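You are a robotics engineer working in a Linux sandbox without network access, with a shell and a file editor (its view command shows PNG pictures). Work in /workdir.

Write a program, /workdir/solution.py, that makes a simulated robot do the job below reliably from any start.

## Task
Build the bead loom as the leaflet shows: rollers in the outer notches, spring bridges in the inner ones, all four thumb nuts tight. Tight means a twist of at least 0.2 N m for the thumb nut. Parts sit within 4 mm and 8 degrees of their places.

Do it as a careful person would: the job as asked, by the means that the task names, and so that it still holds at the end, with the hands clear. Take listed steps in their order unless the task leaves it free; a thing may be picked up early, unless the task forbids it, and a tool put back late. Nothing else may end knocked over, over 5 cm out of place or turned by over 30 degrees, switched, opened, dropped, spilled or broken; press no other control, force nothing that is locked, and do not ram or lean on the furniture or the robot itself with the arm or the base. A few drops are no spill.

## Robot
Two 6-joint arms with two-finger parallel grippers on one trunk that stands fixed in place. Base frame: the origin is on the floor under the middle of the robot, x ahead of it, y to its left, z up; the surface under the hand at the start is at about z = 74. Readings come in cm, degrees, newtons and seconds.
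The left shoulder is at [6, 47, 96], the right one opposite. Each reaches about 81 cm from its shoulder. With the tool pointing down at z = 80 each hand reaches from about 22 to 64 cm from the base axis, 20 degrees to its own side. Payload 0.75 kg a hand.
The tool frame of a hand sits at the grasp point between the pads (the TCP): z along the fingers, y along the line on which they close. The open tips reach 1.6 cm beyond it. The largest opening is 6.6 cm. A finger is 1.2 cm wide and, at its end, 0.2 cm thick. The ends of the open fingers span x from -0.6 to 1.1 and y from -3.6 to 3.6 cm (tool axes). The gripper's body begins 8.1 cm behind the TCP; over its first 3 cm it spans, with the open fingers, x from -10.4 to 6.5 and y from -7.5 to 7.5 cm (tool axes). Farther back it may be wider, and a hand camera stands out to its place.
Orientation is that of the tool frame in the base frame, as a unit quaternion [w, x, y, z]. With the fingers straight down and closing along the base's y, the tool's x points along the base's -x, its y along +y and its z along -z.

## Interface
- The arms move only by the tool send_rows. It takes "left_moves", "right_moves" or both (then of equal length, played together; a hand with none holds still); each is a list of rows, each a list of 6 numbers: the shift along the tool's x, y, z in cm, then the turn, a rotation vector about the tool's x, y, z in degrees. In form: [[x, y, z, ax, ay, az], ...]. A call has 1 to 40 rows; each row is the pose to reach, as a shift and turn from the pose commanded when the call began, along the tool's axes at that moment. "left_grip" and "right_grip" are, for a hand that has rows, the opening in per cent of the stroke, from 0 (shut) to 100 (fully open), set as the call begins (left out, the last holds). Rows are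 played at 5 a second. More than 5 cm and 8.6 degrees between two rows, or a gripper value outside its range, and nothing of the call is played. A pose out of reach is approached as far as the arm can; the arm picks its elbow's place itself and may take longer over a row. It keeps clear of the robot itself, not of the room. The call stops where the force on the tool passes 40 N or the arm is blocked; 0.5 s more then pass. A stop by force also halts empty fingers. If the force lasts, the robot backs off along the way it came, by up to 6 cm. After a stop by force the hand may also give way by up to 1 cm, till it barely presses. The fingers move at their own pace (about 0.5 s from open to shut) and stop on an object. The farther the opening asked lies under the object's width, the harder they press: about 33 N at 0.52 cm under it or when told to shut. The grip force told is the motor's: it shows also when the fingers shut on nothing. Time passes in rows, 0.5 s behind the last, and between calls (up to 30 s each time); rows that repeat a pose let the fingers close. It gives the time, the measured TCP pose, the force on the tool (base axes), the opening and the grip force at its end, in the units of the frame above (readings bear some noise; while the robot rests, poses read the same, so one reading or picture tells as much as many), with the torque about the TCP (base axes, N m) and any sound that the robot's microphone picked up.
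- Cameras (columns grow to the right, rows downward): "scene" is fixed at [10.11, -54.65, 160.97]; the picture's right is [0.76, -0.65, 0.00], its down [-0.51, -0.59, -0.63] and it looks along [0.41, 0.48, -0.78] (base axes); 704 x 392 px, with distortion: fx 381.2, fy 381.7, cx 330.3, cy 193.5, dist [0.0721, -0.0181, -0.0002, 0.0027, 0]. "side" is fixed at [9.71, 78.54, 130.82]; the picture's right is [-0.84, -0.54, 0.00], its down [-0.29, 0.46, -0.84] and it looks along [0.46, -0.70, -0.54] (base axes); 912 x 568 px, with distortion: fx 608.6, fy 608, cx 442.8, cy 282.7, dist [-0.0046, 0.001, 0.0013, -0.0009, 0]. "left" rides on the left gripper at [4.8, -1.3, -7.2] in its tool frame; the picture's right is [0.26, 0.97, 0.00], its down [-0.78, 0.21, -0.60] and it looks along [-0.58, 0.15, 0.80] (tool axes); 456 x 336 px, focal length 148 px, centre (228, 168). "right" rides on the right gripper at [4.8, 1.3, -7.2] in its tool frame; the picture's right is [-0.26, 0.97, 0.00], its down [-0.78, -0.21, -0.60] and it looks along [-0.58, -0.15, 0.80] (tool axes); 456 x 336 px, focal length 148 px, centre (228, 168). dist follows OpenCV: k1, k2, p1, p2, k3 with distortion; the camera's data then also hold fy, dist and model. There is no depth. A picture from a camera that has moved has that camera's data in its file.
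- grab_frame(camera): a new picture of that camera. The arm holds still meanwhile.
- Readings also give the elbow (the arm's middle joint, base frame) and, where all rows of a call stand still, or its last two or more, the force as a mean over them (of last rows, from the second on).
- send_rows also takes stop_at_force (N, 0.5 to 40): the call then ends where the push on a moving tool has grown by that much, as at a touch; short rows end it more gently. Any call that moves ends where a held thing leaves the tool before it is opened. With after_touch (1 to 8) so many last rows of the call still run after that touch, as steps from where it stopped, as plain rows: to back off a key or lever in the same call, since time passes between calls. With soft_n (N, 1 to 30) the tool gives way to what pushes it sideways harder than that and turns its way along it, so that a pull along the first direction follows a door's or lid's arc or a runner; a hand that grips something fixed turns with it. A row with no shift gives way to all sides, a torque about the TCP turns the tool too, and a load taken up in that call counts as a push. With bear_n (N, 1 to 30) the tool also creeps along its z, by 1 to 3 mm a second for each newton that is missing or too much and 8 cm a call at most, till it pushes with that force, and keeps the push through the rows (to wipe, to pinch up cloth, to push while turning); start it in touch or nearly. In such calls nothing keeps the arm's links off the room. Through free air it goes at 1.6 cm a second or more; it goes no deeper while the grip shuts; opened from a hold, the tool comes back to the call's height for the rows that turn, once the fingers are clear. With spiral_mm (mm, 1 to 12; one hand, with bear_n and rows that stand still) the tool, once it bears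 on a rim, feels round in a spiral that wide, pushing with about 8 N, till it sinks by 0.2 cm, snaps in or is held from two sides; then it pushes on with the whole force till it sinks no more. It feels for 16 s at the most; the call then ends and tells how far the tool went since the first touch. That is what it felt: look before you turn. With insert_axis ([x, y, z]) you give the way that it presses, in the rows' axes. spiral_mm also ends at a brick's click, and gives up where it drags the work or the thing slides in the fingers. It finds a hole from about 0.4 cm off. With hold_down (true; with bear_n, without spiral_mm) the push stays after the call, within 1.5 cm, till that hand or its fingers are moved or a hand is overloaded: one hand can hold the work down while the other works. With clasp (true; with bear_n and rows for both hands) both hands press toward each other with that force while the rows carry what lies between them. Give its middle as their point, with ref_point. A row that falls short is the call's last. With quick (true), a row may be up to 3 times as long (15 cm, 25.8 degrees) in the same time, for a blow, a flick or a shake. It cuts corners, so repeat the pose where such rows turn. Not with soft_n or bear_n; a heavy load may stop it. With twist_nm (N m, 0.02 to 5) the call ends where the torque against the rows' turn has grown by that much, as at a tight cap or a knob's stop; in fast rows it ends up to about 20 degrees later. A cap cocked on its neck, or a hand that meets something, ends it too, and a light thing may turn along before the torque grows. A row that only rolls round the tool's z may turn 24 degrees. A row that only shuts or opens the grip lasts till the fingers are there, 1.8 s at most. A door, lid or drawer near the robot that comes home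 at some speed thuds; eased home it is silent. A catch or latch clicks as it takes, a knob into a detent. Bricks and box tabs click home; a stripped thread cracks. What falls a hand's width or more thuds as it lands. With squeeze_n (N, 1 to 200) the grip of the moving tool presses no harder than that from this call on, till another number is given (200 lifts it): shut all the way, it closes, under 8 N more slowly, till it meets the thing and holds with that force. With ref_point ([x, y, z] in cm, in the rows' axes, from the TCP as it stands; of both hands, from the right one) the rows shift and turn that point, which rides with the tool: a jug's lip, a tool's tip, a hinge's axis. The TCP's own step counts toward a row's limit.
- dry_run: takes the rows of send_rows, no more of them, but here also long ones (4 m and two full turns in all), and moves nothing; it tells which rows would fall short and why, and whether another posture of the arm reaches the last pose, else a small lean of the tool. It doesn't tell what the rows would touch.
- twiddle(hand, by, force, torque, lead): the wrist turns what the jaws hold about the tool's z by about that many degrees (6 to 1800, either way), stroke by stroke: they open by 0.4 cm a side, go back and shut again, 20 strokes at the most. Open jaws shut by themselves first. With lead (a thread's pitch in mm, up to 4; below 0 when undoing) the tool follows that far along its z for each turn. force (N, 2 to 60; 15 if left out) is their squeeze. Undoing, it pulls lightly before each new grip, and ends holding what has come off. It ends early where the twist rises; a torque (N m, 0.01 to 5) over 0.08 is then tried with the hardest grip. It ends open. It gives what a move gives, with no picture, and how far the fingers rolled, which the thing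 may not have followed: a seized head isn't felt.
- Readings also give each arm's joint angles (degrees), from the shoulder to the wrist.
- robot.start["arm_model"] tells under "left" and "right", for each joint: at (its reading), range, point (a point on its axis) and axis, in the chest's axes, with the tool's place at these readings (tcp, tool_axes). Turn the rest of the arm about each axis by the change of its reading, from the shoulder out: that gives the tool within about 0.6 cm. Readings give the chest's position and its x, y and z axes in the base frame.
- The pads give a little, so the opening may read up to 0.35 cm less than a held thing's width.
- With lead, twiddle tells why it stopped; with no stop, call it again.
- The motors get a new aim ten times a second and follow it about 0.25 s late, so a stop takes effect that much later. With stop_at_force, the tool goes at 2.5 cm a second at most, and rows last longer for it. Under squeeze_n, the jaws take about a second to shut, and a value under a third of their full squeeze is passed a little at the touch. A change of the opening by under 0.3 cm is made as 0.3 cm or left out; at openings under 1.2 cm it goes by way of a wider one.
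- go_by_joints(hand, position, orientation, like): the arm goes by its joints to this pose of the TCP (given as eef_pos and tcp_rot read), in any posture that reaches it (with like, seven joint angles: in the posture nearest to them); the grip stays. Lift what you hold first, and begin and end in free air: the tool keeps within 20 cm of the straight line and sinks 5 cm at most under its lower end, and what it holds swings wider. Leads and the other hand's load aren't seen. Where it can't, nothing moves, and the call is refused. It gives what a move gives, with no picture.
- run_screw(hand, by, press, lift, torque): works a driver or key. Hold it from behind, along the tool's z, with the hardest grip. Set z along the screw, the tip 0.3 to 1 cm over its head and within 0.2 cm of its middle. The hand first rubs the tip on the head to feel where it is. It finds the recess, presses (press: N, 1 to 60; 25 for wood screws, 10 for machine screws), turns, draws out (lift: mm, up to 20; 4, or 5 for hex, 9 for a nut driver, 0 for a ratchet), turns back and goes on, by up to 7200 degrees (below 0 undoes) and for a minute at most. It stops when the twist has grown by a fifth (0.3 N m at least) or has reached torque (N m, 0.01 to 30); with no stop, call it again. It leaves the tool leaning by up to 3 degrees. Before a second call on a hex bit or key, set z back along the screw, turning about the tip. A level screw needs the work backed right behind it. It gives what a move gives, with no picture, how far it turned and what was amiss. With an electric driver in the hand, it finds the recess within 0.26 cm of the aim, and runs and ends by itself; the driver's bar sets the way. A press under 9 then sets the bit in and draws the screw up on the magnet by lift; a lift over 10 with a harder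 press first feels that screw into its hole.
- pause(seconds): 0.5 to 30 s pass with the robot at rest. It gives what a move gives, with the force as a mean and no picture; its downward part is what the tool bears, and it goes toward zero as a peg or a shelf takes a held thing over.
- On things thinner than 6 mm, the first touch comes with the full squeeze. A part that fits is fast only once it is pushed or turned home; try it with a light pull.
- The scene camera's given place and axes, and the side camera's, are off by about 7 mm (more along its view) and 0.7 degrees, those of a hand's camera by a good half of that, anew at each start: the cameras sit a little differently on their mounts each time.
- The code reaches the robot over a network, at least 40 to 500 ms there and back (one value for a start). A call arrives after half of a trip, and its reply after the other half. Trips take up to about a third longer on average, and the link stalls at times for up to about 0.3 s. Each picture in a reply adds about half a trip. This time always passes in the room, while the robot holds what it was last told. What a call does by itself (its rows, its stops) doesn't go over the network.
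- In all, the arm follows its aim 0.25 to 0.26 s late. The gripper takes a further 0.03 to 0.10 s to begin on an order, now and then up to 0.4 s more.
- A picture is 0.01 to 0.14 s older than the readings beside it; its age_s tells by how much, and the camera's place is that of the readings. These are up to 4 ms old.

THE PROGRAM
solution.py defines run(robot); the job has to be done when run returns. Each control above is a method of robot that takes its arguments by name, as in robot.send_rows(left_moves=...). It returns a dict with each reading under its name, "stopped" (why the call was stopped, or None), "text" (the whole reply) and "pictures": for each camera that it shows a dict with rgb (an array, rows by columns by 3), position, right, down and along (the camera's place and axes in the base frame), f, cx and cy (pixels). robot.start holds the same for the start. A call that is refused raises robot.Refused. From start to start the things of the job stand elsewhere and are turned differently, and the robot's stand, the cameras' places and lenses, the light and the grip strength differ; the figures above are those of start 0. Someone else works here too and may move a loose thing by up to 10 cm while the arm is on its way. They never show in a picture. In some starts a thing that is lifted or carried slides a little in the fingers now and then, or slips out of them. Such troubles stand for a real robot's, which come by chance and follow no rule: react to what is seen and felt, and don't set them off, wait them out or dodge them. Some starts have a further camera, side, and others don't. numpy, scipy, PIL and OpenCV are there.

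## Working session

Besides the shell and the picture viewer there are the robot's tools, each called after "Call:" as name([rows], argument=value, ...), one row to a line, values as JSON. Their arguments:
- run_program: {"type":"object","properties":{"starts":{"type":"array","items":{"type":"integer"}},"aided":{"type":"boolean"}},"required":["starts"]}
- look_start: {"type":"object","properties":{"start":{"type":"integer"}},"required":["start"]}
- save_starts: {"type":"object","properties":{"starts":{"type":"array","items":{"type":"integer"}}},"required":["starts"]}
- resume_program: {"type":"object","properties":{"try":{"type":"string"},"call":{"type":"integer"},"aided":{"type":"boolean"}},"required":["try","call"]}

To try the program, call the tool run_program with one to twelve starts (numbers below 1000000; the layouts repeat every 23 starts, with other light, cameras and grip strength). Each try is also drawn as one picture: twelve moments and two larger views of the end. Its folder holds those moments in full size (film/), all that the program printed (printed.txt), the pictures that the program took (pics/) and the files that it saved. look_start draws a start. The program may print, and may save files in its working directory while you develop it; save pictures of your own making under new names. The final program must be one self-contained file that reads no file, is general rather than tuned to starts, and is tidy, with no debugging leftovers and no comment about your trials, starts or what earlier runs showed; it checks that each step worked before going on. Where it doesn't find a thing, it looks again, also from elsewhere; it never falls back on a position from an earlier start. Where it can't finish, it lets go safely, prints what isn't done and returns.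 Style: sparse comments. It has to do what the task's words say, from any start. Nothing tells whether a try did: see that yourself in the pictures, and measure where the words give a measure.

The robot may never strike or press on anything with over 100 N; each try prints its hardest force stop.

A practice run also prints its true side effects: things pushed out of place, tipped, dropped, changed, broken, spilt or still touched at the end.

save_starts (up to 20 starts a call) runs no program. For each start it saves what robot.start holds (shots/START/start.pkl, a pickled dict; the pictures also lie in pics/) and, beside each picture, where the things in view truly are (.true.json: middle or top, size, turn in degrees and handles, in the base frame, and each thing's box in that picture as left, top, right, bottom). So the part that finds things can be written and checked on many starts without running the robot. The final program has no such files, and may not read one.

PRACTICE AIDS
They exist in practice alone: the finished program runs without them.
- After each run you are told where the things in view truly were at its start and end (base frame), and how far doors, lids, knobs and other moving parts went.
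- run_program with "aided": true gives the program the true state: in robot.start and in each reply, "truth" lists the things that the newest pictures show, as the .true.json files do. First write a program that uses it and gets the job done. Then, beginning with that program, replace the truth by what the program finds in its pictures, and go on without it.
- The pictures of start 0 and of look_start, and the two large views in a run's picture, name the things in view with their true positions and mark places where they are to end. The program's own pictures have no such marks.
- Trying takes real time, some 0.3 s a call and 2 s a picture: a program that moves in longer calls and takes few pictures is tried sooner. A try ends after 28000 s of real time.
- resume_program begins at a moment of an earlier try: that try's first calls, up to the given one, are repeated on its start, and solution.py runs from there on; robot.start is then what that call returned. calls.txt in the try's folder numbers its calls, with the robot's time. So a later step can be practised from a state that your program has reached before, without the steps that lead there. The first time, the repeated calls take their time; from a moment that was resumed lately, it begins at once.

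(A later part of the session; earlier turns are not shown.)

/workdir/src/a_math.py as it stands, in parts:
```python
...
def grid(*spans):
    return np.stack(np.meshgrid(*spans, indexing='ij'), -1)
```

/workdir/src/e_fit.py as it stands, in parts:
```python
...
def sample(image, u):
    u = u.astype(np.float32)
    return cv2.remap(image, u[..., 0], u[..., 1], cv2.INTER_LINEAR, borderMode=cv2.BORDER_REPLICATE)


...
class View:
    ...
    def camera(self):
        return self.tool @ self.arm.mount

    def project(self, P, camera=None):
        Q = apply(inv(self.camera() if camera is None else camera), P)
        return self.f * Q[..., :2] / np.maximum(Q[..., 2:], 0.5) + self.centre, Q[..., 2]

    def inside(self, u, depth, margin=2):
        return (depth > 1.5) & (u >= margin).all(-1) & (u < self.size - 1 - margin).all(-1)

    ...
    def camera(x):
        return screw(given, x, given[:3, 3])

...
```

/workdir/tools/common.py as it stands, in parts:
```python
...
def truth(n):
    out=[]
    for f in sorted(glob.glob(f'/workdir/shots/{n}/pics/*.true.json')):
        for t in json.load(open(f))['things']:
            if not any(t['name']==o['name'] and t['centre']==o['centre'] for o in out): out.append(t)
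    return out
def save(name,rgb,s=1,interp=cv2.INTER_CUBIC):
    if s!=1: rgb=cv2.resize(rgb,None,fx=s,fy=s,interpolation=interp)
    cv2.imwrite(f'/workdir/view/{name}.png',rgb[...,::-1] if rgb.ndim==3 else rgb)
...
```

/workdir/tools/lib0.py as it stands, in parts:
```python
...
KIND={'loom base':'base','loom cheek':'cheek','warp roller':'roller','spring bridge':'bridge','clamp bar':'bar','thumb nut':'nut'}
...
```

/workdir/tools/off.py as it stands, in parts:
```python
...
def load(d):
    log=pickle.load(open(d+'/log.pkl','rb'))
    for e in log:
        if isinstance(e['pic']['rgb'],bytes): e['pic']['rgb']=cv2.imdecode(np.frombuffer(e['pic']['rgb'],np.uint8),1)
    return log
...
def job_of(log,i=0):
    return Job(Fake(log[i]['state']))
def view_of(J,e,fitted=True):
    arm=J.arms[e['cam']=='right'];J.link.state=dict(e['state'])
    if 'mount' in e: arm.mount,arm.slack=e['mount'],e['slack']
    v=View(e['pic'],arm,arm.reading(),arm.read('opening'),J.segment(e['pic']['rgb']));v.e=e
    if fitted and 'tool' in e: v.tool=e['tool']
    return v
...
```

```bash
cd /workdir && grep -v "checkpoint" runs/015_start2/dev.txt | cut -c1-170 | awk 'NR<=150'
```

```text
[40 73s] survey 16 base [ 51.05  -0.84 -32.47] stretch 72.5 front 30.0 [[51.1, -0.2, -32.0]] [-0.8  0.4 -0.5 -0.4 -1.5 -1. ] [-1.6  0.2 -0.4  2.2  2.5 -1.6]
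[95 262s] survey 16 base [ 39.27   0.08 -87.85] stretch 54.5 front 30.0 [[39.4, 0.5, -87.0]] [-0.7  0.3 -0.3 -0.3 -1.5 -1. ] [-1.4  0.2 -0.2  2.2  2.3 -1.3]
[98 277s] inspect cheek [ 63.56 -37.8   77.42] up [0.01 0.02 1.  ] moved [0.09 1.  ] fix [-0.23 -0.01 -0.07  0.43 -0.38  0.29]
[98 277s] take right cheek tilt 2 cost 0.0 w 1.8 q [ 10. -20.  34.  -1.  75. -79.]
[106 288s]   held [-0.05 -0.03  0.05  0.28 -0.99  0.04] support [149. 215.] open 1.73
[108 295s]     misfit [0.37 0.29 9.43 1.05 0.06 0.04] F [-0.5, -1.0, 0.4]
[115 306s]     misfit [-0.    0.05  6.94  0.11 -0.13  0.13] F [0.1, 0.2, 1.8]
[117 311s]     misfit [-0.01  0.05 -0.01 -0.15  0.01 -0.12] F [0.1, 0.8, 2.0]
[119 312s]     misfit [-0.01  0.04 -0.03 -0.   -0.05 -0.06] F [-1.5, -0.3, 3.1]
[123 317s]    seen cheek [ 0.03 -0.04 -0.02 -1.54 -1.03  0.04] [124. 201.]
[123 317s] SEATED cheek [10.  -4.8] truth (array([ 0.07,  0.07, -0.05]), 0.0, 0)
[127 328s] inspect cheek [62.27 21.64 77.53] up [-0.01  0.    1.  ] moved [0.07 0.73] fix [-0.01 -0.08  0.15 -0.11 -0.48 -0.02]
[127 328s] take left cheek tilt 12 cost 12.0 w 1.8 q [-26. -20.  35.   5.  64.  63.]
[134 337s]   held [ 0.    0.04 -0.3  -1.91  0.86  0.06] support [146. 196.] open 1.75
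[136 344s]     misfit [ 0.18  0.07  9.45  0.84 -0.22  0.06] F [1.5, -1.2, 0.1]
[140 351s]     misfit [ 0.06  0.07  7.06  0.19 -0.36  0.08] F [1.2, -0.4, 1.7]
[142 356s]     misfit [ 0.06  0.07  0.44  0.37 -0.18  0.2 ] F [0.0, 2.0, 7.3]
[143 359s]     misfit [-0.01  0.12  0.39  0.3  -0.1   0.04] F [-4.3, 5.9, 12.9]
[145 362s]     misfit [ 0.01  0.06  0.06 -0.01 -0.4   0.2 ] F [-0.1, 1.5, 1.4]
[147 364s]     misfit [ 0.    0.05  0.05  0.12 -0.33  0.26] F [-1.7, 2.5, 1.7]
[151 368s]    seen cheek [-0.04 -0.01  0.02 -0.46  0.55  0.62] [148. 202.]
[151 368s] SEATED cheek [-10.   -4.8] truth (array([ 0.04,  0.01, -0.05]), 0.0, 0)
[156 380s] inspect cheek [ 62.3  -18.46  76.69] up [-0.    0.03  1.  ] moved [0.09 2.62] fix [-0.16  0.14  0.07  0.19  0.21  0.01]
[156 380s] take right cheek tilt 20 cost 6.0 w 1.8 q [ 29. -27.  52.  -6.  46.  11.]
[164 392s]   held [-0.05 -0.   -0.02 -0.48  0.67 -0.59] support [102. 146.] open 1.7
[166 398s]     misfit [ 0.16  0.17  9.03  0.35 -0.29 -0.29] F [2.5, 1.6, -0.6]
[171 406s]     misfit [-0.03 -0.01  6.88  0.04  0.12  0.21] F [0.4, -0.5, 0.5]
[173 412s]     misfit [-0.06 -0.01  0.12  0.22  0.22  0.24] F [1.0, 1.9, 1.3]
[175 413s]     misfit [0.01 0.   0.02 0.58 0.31 0.06] F [-3.1, -1.8, 2.3]
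[179 419s]    seen cheek [ 0.    0.   -0.04 -0.38 -0.36 -0.08] [132. 192.]
[179 419s] SEATED cheek [10.   4.8] truth (array([ 0.06, -0.02, -0.05]), 0.0, 0)
[183 429s] inspect cheek [74.29 34.29 76.71] up [-0.   -0.02  1.  ] moved [0.13 1.27] fix [-0.15 -0.19  0.13 -0.33 -0.04  0.1 ]
[183 429s] take left cheek tilt 30 cost 6.0 w 1.8 q [-17. -10.  21.  22.  58. -46.]
[192 441s]   held [-0.05 -0.02  0.02  1.    0.34  0.07] support [100. 120.] open 1.68
[194 449s]     misfit [-0.53 -0.25  9.28  1.45  0.25  0.43] F [-1.1, 0.2, -0.4]
[199 457s]     misfit [ 0.09  0.09  7.24  0.27 -0.43 -0.19] F [-0.5, 0.6, 3.7]
[200 459s]     misfit [ 0.13  0.07  6.78  0.15 -0.24 -0.3 ] F [0.3, -0.5, 2.0]
[202 466s]     misfit [ 0.77  0.15  0.65  0.72 -0.78 -0.18] F [2.1, -3.2, 3.9]
[203 469s]     misfit [ 0.82  0.15  0.42  0.82 -1.07  0.02] F [2.9, -3.3, 3.7]
[205 472s]    base True [0.31 0.38] support 59 178
[205 472s]   held [0. 0. 0. 0. 0. 0.] support [ 38. 146.] open 1.68
[205 472s]     misfit [ 0.39  0.17  0.1  -0.41 -0.31  0.04] F [2.2, -2.0, -3.1]
[207 474s]    base False [0. 0.] support 50 184
[207 474s] TROUBLE the base is not where it was
[208 477s] set_down [43.5 44.  74. ] [0. 0. 1.] tilt 30
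[211 489s]   held [ 0.37  0.06 -0.72 -2.09 -2.84  0.79] support [32. 90.] open 1.68
[255 578s] survey 16 base [ 39.12   0.49 -86.93] stretch 54.8 front 29.0 [[39.4, 0.9, -86.0]] [-0.8  0.4 -0.5 -0.6 -1.3 -0.8] [-1.5  0.3 -0.4  2.4  2.8 -1.5]
[257 591s] inspect cheek [44.03 43.24 76.69] up [0.02 0.04 1.  ] moved [0.27 2.76] fix [-0.03 -0.03 -0.03  0.11  0.34 -0.12]
[257 591s] take left cheek tilt 3 cost 0.0 w 1.8 q [ -6. -55. 104.   0.  39.  59.]
[264 600s]    base True [0.05 0.64] support 2 34
[264 600s]   held [ 0.03 -0.01 -0.11  1.61  1.51 -0.05] support [137. 200.] open 1.75
[266 607s]     misfit [-0.08 -0.    8.91  0.74  0.52  1.26] F [-2.2, 2.8, 0.5]
[272 616s]     misfit [-0.05  0.01  6.95 -0.23 -0.03 -0.04] F [0.7, 0.1, 1.1]
[274 621s]     misfit [ 0.03  0.05 -0.01 -0.06 -0.02  0.21] F [1.1, -1.4, 2.4]
[276 622s]     misfit [ 0.05  0.01 -0.03 -0.02  0.07 -0.11] F [1.2, -0.9, 2.3]
[280 627s]    seen cheek [-0.04 -0.02 -0.01 -1.07  0.69  0.13] [142. 211.]
[280 627s] SEATED cheek [-10.    4.8] truth (array([ 0.01,  0.01, -0.05]), 0.0, 0)
[283 634s] inspect roller [49.8  34.44 75.85] up [-0. -0.  1.] moved [  0.08 179.96] fix [ 0.02 -0.   -0.07 -0.31  0.44  0.05]
[283 634s] take left roller tilt 0 cost 0.0 w 2.2 q [-16. -42.  81.  -0.  50. -15.]
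[293 647s]   held [-0.09  0.01  0.09 -0.01  0.93 -0.46] support [104. 122.] open 2.05
[295 652s]     misfit [ 0.14  0.19  3.42  0.96 -0.29  0.49] F [0.7, -0.5, 1.7]
[299 660s]     misfit [ 0.06 -0.09  0.96 -0.13  0.13 -0.15] F [0.6, -0.9, 2.1]
[301 663s]     misfit [ 0.03 -0.08  0.03 -0.14  0.02  0.2 ] F [1.3, -0.9, 1.0]
[303 664s]     misfit [ 0.05 -0.09 -0.05  0.05  0.   -0.11] F [-0.9, -0.4, 4.3]
[307 670s]    seen roller [ 0.02 -0.07 -0.02 -0.25  0.   -0.18] [ 67. 121.]
[307 670s] SEATED roller [-11.9   0. ] truth (array([ 0.07, -0.07,  0.09]), 0.0, 5)
[310 678s] inspect roller [ 34.04 -49.35  75.08] up [-0.01  0.    1.  ] moved [0.17 0.5 ] fix [-0.16  0.04  0.11  0.06  0.26  0.24]
[310 678s] take right roller tilt 1 cost 0.0 w 2.2 q [ -5. -62. 124.  -1.  27.  47.]
[316 685s]   held [-0.12 -0.04 -0.08  0.01  1.15  0.5 ] support [ 86. 120.] open 2.05
[318 692s]     misfit [ 0.29  0.5   3.14  1.33 -1.11 -1.1 ] F [1.1, 0.0, 1.4]
[323 701s]     misfit [-0.09  0.05  1.04  0.23  0.17 -0.14] F [-0.3, 1.6, 1.4]
[325 704s]     misfit [-0.07  0.1   0.1   0.24 -0.08 -0.07] F [1.1, 0.7, 1.1]
[327 706s]     misfit [-0.08  0.08  0.02  0.14  0.07 -0.07] F [0.4, 0.4, 1.8]
[331 711s]    seen roller [-0.02  0.09  0.02 -0.38  0.   -0.03] [ 74. 121.]
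[331 711s] SEATED roller [11.9  0. ] truth (array([-0.17,  0.08, -0.01]), 0.0, 135)
[334 716s] inspect bridge [ 48.4  -33.91  76.21] up [0.   0.01 1.  ] moved [0.13 2.39] fix [-0.03  0.06 -0.11 -0.05  0.06  0.15]
[334 716s] take right bridge tilt 0 cost 0.0 w 1.2 q [ 17. -44.  85.   0.  49.  20.]
[341 726s]   held [-0.11 -0.02  0.11 -0.61 -0.58 -0.14] support [100. 147.] open 1.07
[343 732s]     misfit [-0.09  0.19  2.62  0.96 -0.1  -0.3 ] F [1.0, 0.9, 2.4]
[348 741s]     misfit [ 0.04 -0.01  0.24 -0.21  0.04  0.33] F [-1.0, -1.2, 1.9]
[350 742s]     misfit [0.05 0.03 0.05 0.21 0.05 0.26] F [-1.1, -1.0, 3.6]
[354 747s]    seen bridge [ 0.04  0.02 -0.02  0.47  0.39  0.21] [126. 216.]
[354 747s] SEATED bridge [8.1 0. ] truth (array([-0.08,  0.04,  0.04]), 0.0, 0)
[358 758s] inspect bridge [44.67 21.88 76.16] up [ 0.02 -0.    1.  ] moved [0.19 2.34] fix [-0.04 -0.22 -0.06 -0.   -0.28 -0.57]
[358 758s] take left bridge tilt 1 cost 0.0 w 1.2 q [-32. -42.  81.  -1.  51. -89.]
[365 773s]   held [-0.    0.01  0.04  0.38 -2.35  0.39] support [123. 179.] open 1.07
[367 778s]     misfit [ 0.18  0.02  2.69  0.85 -0.07  0.18] F [0.6, -1.2, 2.4]
[374 788s]     misfit [-0.03 -0.03  0.35 -0.14  0.12  0.15] F [-2.0, 2.4, 1.1]
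[376 790s]     misfit [-0.05 -0.15 -0.04 -0.4   0.43 -0.05] F [-2.7, 2.6, 4.4]
[380 796s]    seen bridge [-0.02 -0.12  0.02 -0.13 -0.06 -0.04] [145. 214.]
[380 796s] SEATED bridge [-8.1  0. ] truth (array([-0.03, -0.13,  0.04]), 0.0, 0)
[383 804s] inspect bar [50.93 21.59 75.33] up [0.01 0.02 1.  ] moved [  0.03 179.74] fix [-0.05 -0.18 -0.2  -0.08 -0.2  -0.06]
[383 804s] take left bar tilt 1 cost 0.0 w 1.8 q [-30. -32.  64.  -0.  57.  61.]
[389 811s]   held [ 0.07 -0.01  0.15 -1.03  0.21 -0.24] support [73. 85.] open 1.73
[391 817s]     misfit [ 0.24 -0.14  4.42  0.74 -0.27 -0.17] F [-0.4, 0.9, 1.6]
[395 824s]     misfit [ 0.02  0.15  2.39  0.11 -0.38  0.  ] F [-4.2, 3.9, 11.9]
[396 826s]     misfit [ 0.02  0.1   1.66 -0.12 -0.13  0.01] F [-0.5, 1.2, 5.1]
[398 830s]     misfit [ 0.03 -0.03  1.14 -0.1   0.09 -6.31] F [0.4, -0.4, 2.5]
[400 833s]     misfit [ 0.04  0.06  0.51 -0.08 -0.03  3.02] F [-0.5, 1.7, 10.7]
[401 836s]     misfit [ 0.04  0.08  0.49  0.   -0.11  3.02] F [-2.0, 4.7, 16.5]
[403 838s]     misfit [-0.03  0.05  0.42  0.24 -0.21  3.01] F [-2.4, 2.7, 1.0]
[408 846s]     misfit [ 0.05 -0.01  0.48  0.21 -0.11  3.2 ] F [0.3, 0.6, 5.9]
[409 848s]     misfit [ 0.05  0.01  0.48  0.14 -0.18  3.04] F [-1.3, 2.5, 15.6]
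[411 851s]     misfit [-0.08 -0.02  0.42 -0.11 -0.24  3.31] F [-2.1, 1.6, 0.7]
[418 860s]     misfit [-0.1  -0.03  0.49  0.03 -0.02  2.82] F [2.1, -0.3, 3.3]
[419 863s]     misfit [-0.07 -0.02  0.48  0.1  -0.1   3.07] F [-0.5, 3.7, 11.0]
[421 866s]     misfit [-0.07 -0.03  0.1   0.01 -0.12  2.58] F [2.9, -0.9, -1.4]
[423 868s]     misfit [-0.04 -0.03  0.07  0.11  0.04  0.09] F [-2.0, 4.8, 2.5]
[427 873s]    seen bar [-0.02 -0.01 -0.01  0.82 -1.   -0.34] [68. 97.]
[427 873s] SEATED bar [-10.   -4.8] truth (array([-0.07, -0.11, -0.02]), 0.0, 0)
[430 879s] inspect bar [56.41 21.54 75.34] up [-0.    0.01  1.  ] moved [0.06 2.27] fix [-0.03 -0.17 -0.14 -0.03 -0.36  0.04]
[430 879s] take left bar tilt 1 cost 0.0 w 1.8 q [-27. -22.  43.   0.  68.  63.]
[437 888s]   held [ 0.04  0.01  0.12 -1.33 -0.42 -0.2 ] support [68. 92.] open 1.73
[439 892s]     misfit [ 0.22 -0.15  4.    0.68 -0.34  0.31] F [3.4, -4.0, 0.2]
[446 903s]     misfit [ 0.05  0.04  2.27  0.01  0.13 -0.05] F [-0.3, 1.3, 4.2]
[447 905s]     misfit [ 0.02  0.14  1.73  0.02  0.13 -0.04] F [1.1, 0.1, 0.4]
[449 908s]     misfit [-0.04  0.15  1.22 -0.05  0.01  6.22] F [-0.6, 0.4, 1.4]
[451 912s]     misfit [ 0.02  0.2   0.48  0.13  0.03 -3.19] F [-0.5, 0.5, 2.0]
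[452 914s]     misfit [ 0.01  0.2   0.01  0.13  0.03 -3.18] F [1.6, -0.6, 2.0]
[454 915s]     misfit [ 0.02  0.18 -0.01  0.09 -0.04 -0.42] F [2.2, -2.0, 4.9]
[458 921s]    seen bar [ 0.02  0.02 -0.01  0.63 -0.26 -1.01] [ 71. 100.]
[458 921s] SEATED bar [-10.    4.8] truth (array([ 0.01,  0.01, -0.02]), -1.0, 0)
[462 932s] inspect bar [ 40.46 -21.14  74.83] up [-0.05  0.4   0.92] moved [0.52 7.01] fix [-0.02  0.31 -0.01  0.42 -0.25  0.51]
[462 932s] take right bar tilt 13 cost 12.0 w 1.8 q [ 44. -45.  91. -19.  44. -21.]
[470 943s]   held [ 0.   -0.04  0.11  2.67  0.77 -0.27] support [69. 93.] open 1.75
[472 948s]     misfit [-0.26 -0.02  3.77  0.22 -0.4  -0.74] F [-1.2, -4.2, -0.7]
[479 958s]     misfit [-0.09  0.12  2.46  0.1   0.23 -0.05] F [-0.8, 1.3, 11.3]
[480 960s]     misfit [-0.13  0.14  2.44  0.27  0.39  0.03] F [-1.6, 0.1, 15.4]
[481 966s]   > send_rows {'bear_n': 6, 'spiral_mm': 4} | the right tool went since the first touch: [-0.09, -0.04, -1.97] / stopped in row 2 (right hand): it sank and bea
[482 966s]     misfit [-0.08 -0.03  0.46  0.56  0.16  0.15] F [1.3, 1.4, 6.1]
[484 970s]     misfit [ 0.03 -0.09  0.17  0.   -0.24 -3.19] F [0.9, 0.5, 3.3]
[486 972s]   held [ 0.04  0.01 -0.06  0.63 -2.21  0.78] support [66. 92.] open 1.73
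[486 972s]     misfit [ 0.03 -0.03  0.17  0.72  2.23 -0.94] F [0.8, 1.5, 13.2]
[490 976s]    seen bar [-0.   -0.01  0.02  0.46  0.49  0.66] [77. 92.]
[490 976s] SEATED bar [10.  -4.8] truth (array([-0.11, -0.  , -0.02]), 1.0, 0)
[493 984s] inspect bar [ 54.52 -38.82  75.35] up [-0.  0.  1.] moved [0.13 0.79] fix [-0.28  0.27 -0.14  0.8  -0.17  0.36]
[493 984s] take right bar tilt 23 cost 12.0 w 1.8 q [  16.  -44.   92.  -33.   29. -141.]
[500 995s]   held [-0.01 -0.02  0.18  3.16  1.07 -1.16] support [69. 79.] open 1.73
[503 1009s]     misfit [-0.08  0.19  3.87  0.56 -0.4   0.13] F [-1.6, -1.6, 0.7]
[510 1019s]     misfit [-0.12  0.07  2.32  0.38  0.19  0.2 ] F [0.7, 0.2, 4.1]
[511 1021s]     misfit [-0.02  0.14  1.81  0.3   0.13  0.19] F [1.0, 0.6, 1.7]
[513 1025s]     misfit [ 0.02  0.08  1.31  0.13 -0.18 -5.74] F [-0.1, -0.8, 1.8]
[514 1027s]     misfit [-0.03  0.13  1.04  0.21 -0.11 -5.76] F [1.7, 0.6, 2.2]
[516 1031s]     misfit [ 0.01  0.08  0.32 -0.01  0.09  3.11] F [-1.3, -1.1, 0.8]
[518 1032s]     misfit [-0.04  0.11  0.08  0.25  0.22  0.31] F [4.9, 3.8, 0.7]
[522 1037s]    seen bar [-0.06 -0.    0.02 -0.29 -0.24  0.18] [68. 80.]
[522 1037s] SEATED bar [10.   4.8] truth (array([-0.05, -0.08, -0.02]), 0.0, 0)
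[526 1048s] inspect nut [34.36 19.79 74.69] up [-0.01 -0.    1.  ] moved [0.07 0.53] fix [ 0.06 -0.18 -0.03 -0.26 -0.31 -0.12]
[526 1048s] take left nut tilt 0 cost 0.0 w 2.54 q [-44. -49.  99.  -1.  40.   2.]
[533 1057s]   held [ 0.06  0.   -0.08  0.54  2.18 -0.02] support [46. 58.] open 2.48
```

```bash
cd /workdir/tools && cat common.py | cut -c1-200; python3 -c "
from common import *
import numpy as np
for n in range(23):
    t=truth(n)
    t=t if isinstance(t,list) else t
    r=[(x['centre']) for x in t if x['name']=='warp roller'];b=[(x['centre'][:2],x['yaw']) for x in t if x['name']=='loom base']
    P=np.array([x['centre'] for x in t if x['name']!='loom base'])
    print(n,b,r,'min',P.min(0)[:2],'max',P.max(0)[:2])
"; grep -v checkpoint ../runs/015_start6/dev.txt | grep -E "survey|inspect roller|TROUBLE" | cut -c1-120
```

```text
import pickle, json, numpy as np, cv2, glob, os
def start(n): return pickle.load(open(f'/workdir/shots/{n}/start.pkl','rb'))
def truth(n):
    out=[]
    for f in sorted(glob.glob(f'/workdir/shots/{n}/pics/*.true.json')):
        for t in json.load(open(f))['things']:
            if not any(t['name']==o['name'] and t['centre']==o['centre'] for o in out): out.append(t)
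    return out
def save(name,rgb,s=1,interp=cv2.INTER_CUBIC):
    if s!=1: rgb=cv2.resize(rgb,None,fx=s,fy=s,interpolation=interp)
    cv2.imwrite(f'/workdir/view/{name}.png',rgb[...,::-1] if rgb.ndim==3 else rgb)
def proj(p,P):
    P=np.atleast_2d(np.asarray(P,float))-np.asarray(p['position'])
    x,y,z=P@p['right'],P@p['down'],P@p['along']
    x,y=x/z,y/z
    if 'dist' in p:
        k1,k2,p1,p2,k3=p['dist'];r=x*x+y*y;g=1+k1*r+k2*r*r+k3*r**3
        x,y=x*g+2*p1*x*y+p2*(r+2*x*x),y*g+p1*(r+2*y*y)+2*p2*x*y
    return np.stack([p['f']*x+p['cx'],p.get('fy',p['f'])*y+p['cy']],-1)
0 [([48.8, -2.4], -98.0)] [[42.8, 45.1, 75.1], [41.5, -42.4, 75.6]] min [ 40.6 -42.4] max [77.5 45.1]
1 [([48.4, 4.8], -161.0)] [[42.4, 60.1, 75.1], [47.4, -33.4, 75.1]] min [ 28.7 -33.4] max [57.  60.1]
2 [([51.1, -0.2], -32.0)] [[49.5, 35.0, 75.9], [35.0, -49.0, 75.1]] min [ 34.2 -49. ] max [74.  38.5]
3 [([42.5, -9.6], 177.0)] [[41.6, 27.3, 75.9], [32.5, -46.4, 75.9]] min [ 30.3 -46.4] max [69.1 30.9]
4 [([44.6, -0.2], -21.0)] [[44.5, 35.0, 75.9], [44.5, -38.0, 75.9]] min [ 30.8 -38. ] max [69.4 35. ]
5 [([43.5, -2.1], 164.0)] [[45.0, 36.1, 75.9], [44.5, -38.0, 75.9]] min [ 35.7 -38.3] max [70.1 36.1]
6 [([47.1, -5.9], -11.0)] [[31.1, 37.6, 75.1], [41.9, -45.5, 75.7]] min [ 31.1 -45.5] max [69.2 37.6]
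7 [([53.7, -6.9], 177.0)] [[53.9, 23.8, 75.9], [46.7, -48.2, 75.9]] min [ 40.4 -49.3] max [76.1 23.8]
8 [([47.9, 7.5], 8.0)] [[44.5, 41.0, 75.9], [50.4, -32.5, 75.9]] min [ 40.8 -33.1] max [71.8 41. ]
9 [([39.7, -2.1], 126.0)] [[53.4, 35.4, 75.9], [44.5, -38.0, 75.9]] min [ 33.5 -38. ] max [67.9 35.4]
10 [([42.8, 5.6], -93.0)] [[45.2, 41.8, 75.9], [41.6, -33.4, 75.9]] min [ 30.4 -34.3] max [59.4 41.8]
11 [([53.2, 10.1], 85.0)] [[29.0, 50.8, 75.1], [43.5, -27.5, 75.9]] min [ 28.8 -32. ] max [74.2 50.8]
12 [([40.7, -1.3], 48.0)] [[44.5, 35.0, 75.9], [44.5, -38.0, 75.9]] min [ 35.6 -39.2] max [73.1 37.4]
13 [([43.0, -4.4], 5.0)] [[44.5, 30.0, 75.9], [44.2, -57.2, 75.1]] min [ 35.8 -57.2] max [65. 30.]
14 [([45.1, 7.6], -23.0)] [[37.3, 50.3, 75.1], [40.4, -29.4, 75.9]] min [ 35.  -29.4] max [77.1 50.3]
15 [([44.4, -4.1], -175.0)] [[47.0, 43.6, 75.1], [44.5, -38.0, 75.9]] min [ 35.7 -38. ] max [66.5 43.6]
16 [([42.9, -1.5], -24.0)] [[45.5, 34.1, 75.9], [45.6, -38.8, 75.9]] min [ 31.2 -38.8] max [71. 36.]
17 [([51.4, -4.6], 33.0)] [[49.5, 35.0, 75.9], [40.8, -39.9, 75.7]] min [ 40.8 -39.9] max [70.4 35. ]
18 [([48.3, 4.4], -31.0)] [[49.2, 41.6, 75.9], [51.2, -34.1, 75.7]] min [ 39.6 -34.1] max [72.5 41.6]
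19 [([50.4, -0.3], -128.0)] [[49.5, 35.0, 75.9], [49.5, -38.0, 75.9]] min [ 42.5 -38.5] max [72.1 35.7]
20 [([42.6, 0.3], 177.0)] [[38.3, 52.7, 75.1], [46.1, -34.5, 75.9]] min [ 30.8 -34.5] max [63.2 52.7]
21 [([43.8, -5.9], 62.0)] [[34.0, 28.8, 75.9], [39.5, -43.0, 75.9]] min [ 32.4 -43. ] max [61.6 32.2]
22 [([43.9, -4.2], -9.0)] [[44.5, 25.0, 75.9], [39.8, -52.2, 75.6]] min [ 29.7 -52.2] max [66.6 30.6]
[40 68s] survey 15 base [ 46.57  -5.59 -11.19] stretch 68.4 front 29.0 [[47.1, -5.9, -11.0]] [ 0.2  0.3 -0.2 -0.3  1.9  
[96 190s] survey 15 base [ 36.98  -5.89 -78.85] stretch 54.9 front 29.0 [[37.7, -6.5, -79.0]] [ 0.3 -0.2  0.3 -0.2  1.9 
[237 507s] TROUBLE the cheek does not look as it should
[278 582s] survey 16 base [ 37.15  -5.68 -76.83] stretch 54.6 front 29.0 [[37.7, -6.0, -77.0]] [ 0.3  0.5 -0.1 -0.3  1.8
[332 697s] TROUBLE the base is not where it was
[379 791s] survey 16 base [  40.89  -14.22 -108.69] stretch 59.8 front 29.0 [[41.5, -14.4, -109.0]] [ 0.1  0.4 -0.3 -0.3
[434 905s] survey 15 base [ 37.16  -6.09 -82.01] stretch 55.7 front 29.0 [[37.7, -6.4, -82.0]] [ 0.4  0.6 -0.9 -0.4  2.6
[444 925s] TROUBLE there is nowhere to put the cheek
[491 1017s] survey 15 base [ 37.06  -5.98 -81.91] stretch 55.5 front 29.0 [[37.7, -6.4, -82.0]] [ 0.4  0.3 -0.1 -0.4  2.
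[530 1095s] inspect roller [29.72 36.46 75.09] up [-0. -0.  1.] moved [0.12 0.3 ] fix [-0.08 -0.21  0.01  0.21  0.1  -0.
[580 1170s] TROUBLE the roller does not go into its seat
[629 1276s] survey 15 base [ 37.08  -6.06 -82.11] stretch 55.6 front 29.0 [[37.7, -6.3, -82.0]] [ 0.1  0.4 -0.4 -0.4  2.
[631 1288s] inspect roller [41.13 42.77 75.08] up [-0.  0.  1.] moved [0.11 1.1 ] fix [-0.1   0.01  0.07  0.    0.13 -0.
[653 1319s] TROUBLE no loose roller is in sight
[693 1395s] survey 15 base [ 37.16  -6.   -82.12] stretch 55.6 front 29.0 [[37.7, -6.3, -82.0]] [ 0.2  0.2 -0.1 -0.3  2.
[693 1395s] TROUBLE no loose roller is in sight
[731 1478s] survey 14 base [ 37.1   -6.07 -82.03] stretch 55.6 front 29.0 [[37.7, -6.3, -82.0]] [ 0.2  0.2 -0.1 -0.3  2.
[731 1478s] TROUBLE no loose roller is in sight
[769 1560s] survey 16 base [ 37.16  -6.07 -82.32] stretch 55.7 front 29.0 [[37.7, -6.3, -82.0]] [ 0.3  0.5 -0.6 -0.5  2.
[771 1570s] inspect roller [ 31.85 -59.52  75.09] up [0.01 0.   1.  ] moved [0.11 0.2 ] fix [-0.19 -0.12  0.03 -0.28  0.
[1228 2365s] TROUBLE no loose nut is in sight
[1269 2453s] survey 16 base [ 36.18  -5.51 -83.59] stretch 54.9 front 29.0 [[36.6, -5.7, -84.0]] [ 0.4  0.7 -0.6 -0.5  2
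```

View /workdir/runs/015_start6/film.png

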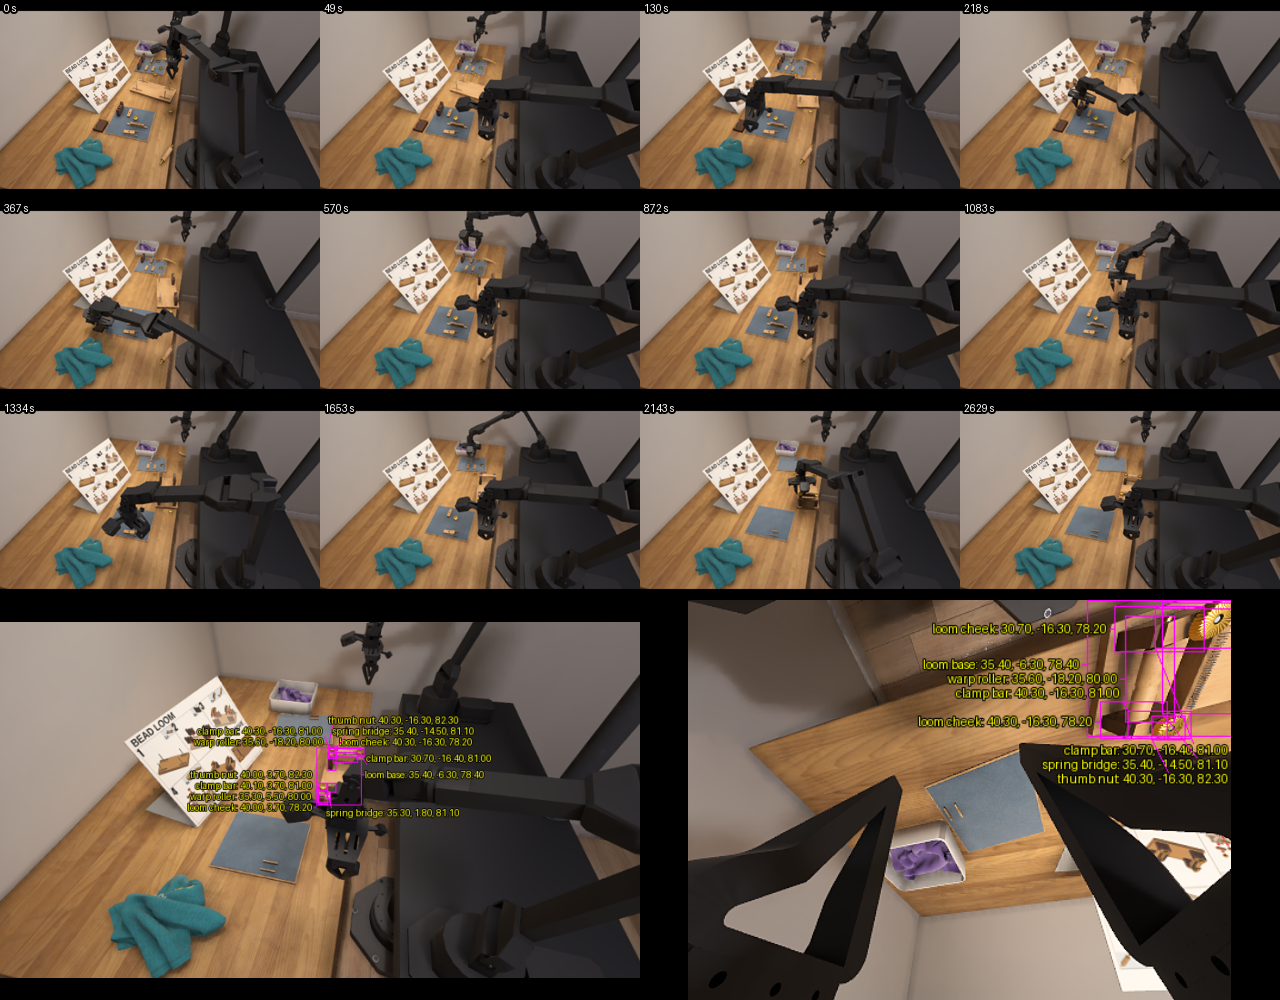

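```bash
cd /workdir && cp -r src src_ctx5 && rm -rf src_ctx4
cd tools && python3 -c "
from off import *
for n in range(23):
    t=truth(n);o=[]
    for name,k in KIND.items():
        P=np.array(sorted([x['centre'] for x in t if x['name']==name],key=lambda c:c[1]))
        if k!='base' and len(P)%2==0:
            h=len(P)//2;o.append('%s %.0f'%(k[:3],max(np.hypot(P[:h,0]-6,P[:h,1]+47).max(),np.hypot(P[h:,0]-6,P[h:,1]-47).max())))
    print(n,*o)
log=load('../runs/015_start12');J=job_of(log);V=[view_of(J,e) for e in log[:18]]
G=grid(np.arange(20,82,.25),np.arange(-70,70,.25),[75.])[:,:,0];W=[]
for v in V:
    u,d=v.project(G);W.append(v.inside(u,d,8)*sample(cv2.erode(v.clear,np.ones((15,15))),u)*15/np.linalg.norm(G-v.camera()[:3,3],axis=-1))
W=np.sort(W,0)
im=np.vstack([cv2.applyColorMap((np.clip(W[-k],0,1)*255).astype(np.uint8),cv2.COLORMAP_JET)[::-1,::-1,::-1] for k in(1,2)]).copy()
for n in range(23):
    for x in truth(n):
        cv2.circle(im,(int((70-x['centre'][1])*4),int((82-x['centre'][0])*4)),1,(0,0,0),-1)
save('a',im,1.5)
"
```

```text
0 che 72 rol 37 bri 48 bar 57
1 che 60 rol 44 bri 45 bar 55
2 che 69 rol 45 bri 46 bar 56
3 che 63 rol 41 bri 32 bar 50
4 che 64 rol 40 bri 42 bar 52
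5 che 65 rol 40 bri 42 bar 52
6 che 66 rol 36 bri 50 bar 58
7 che 74 rol 53 bri 48 bar 61
8 che 66 rol 47 bri 49 bar 58
9 che 63 rol 49 bri 42 bar 51
10 che 54 rol 40 bri 39 bar 50
11 che 68 rol 42 bri 45 bar 60
12 che 69 rol 40 bri 41 bar 52
13 che 62 rol 42 bri 44 bar 53
14 che 71 rol 39 bri 47 bar 59
15 che 62 rol 41 bri 42 bar 50
16 che 66 rol 42 bri 44 bar 53
17 che 66 rol 45 bri 47 bar 56
18 che 68 rol 47 bri 45 bar 54
19 che 67 rol 45 bri 47 bar 56
20 che 59 rol 42 bri 39 bar 49
21 che 56 rol 34 bri 41 bar 51
22 che 65 rol 44 bri 51 bar 57
```

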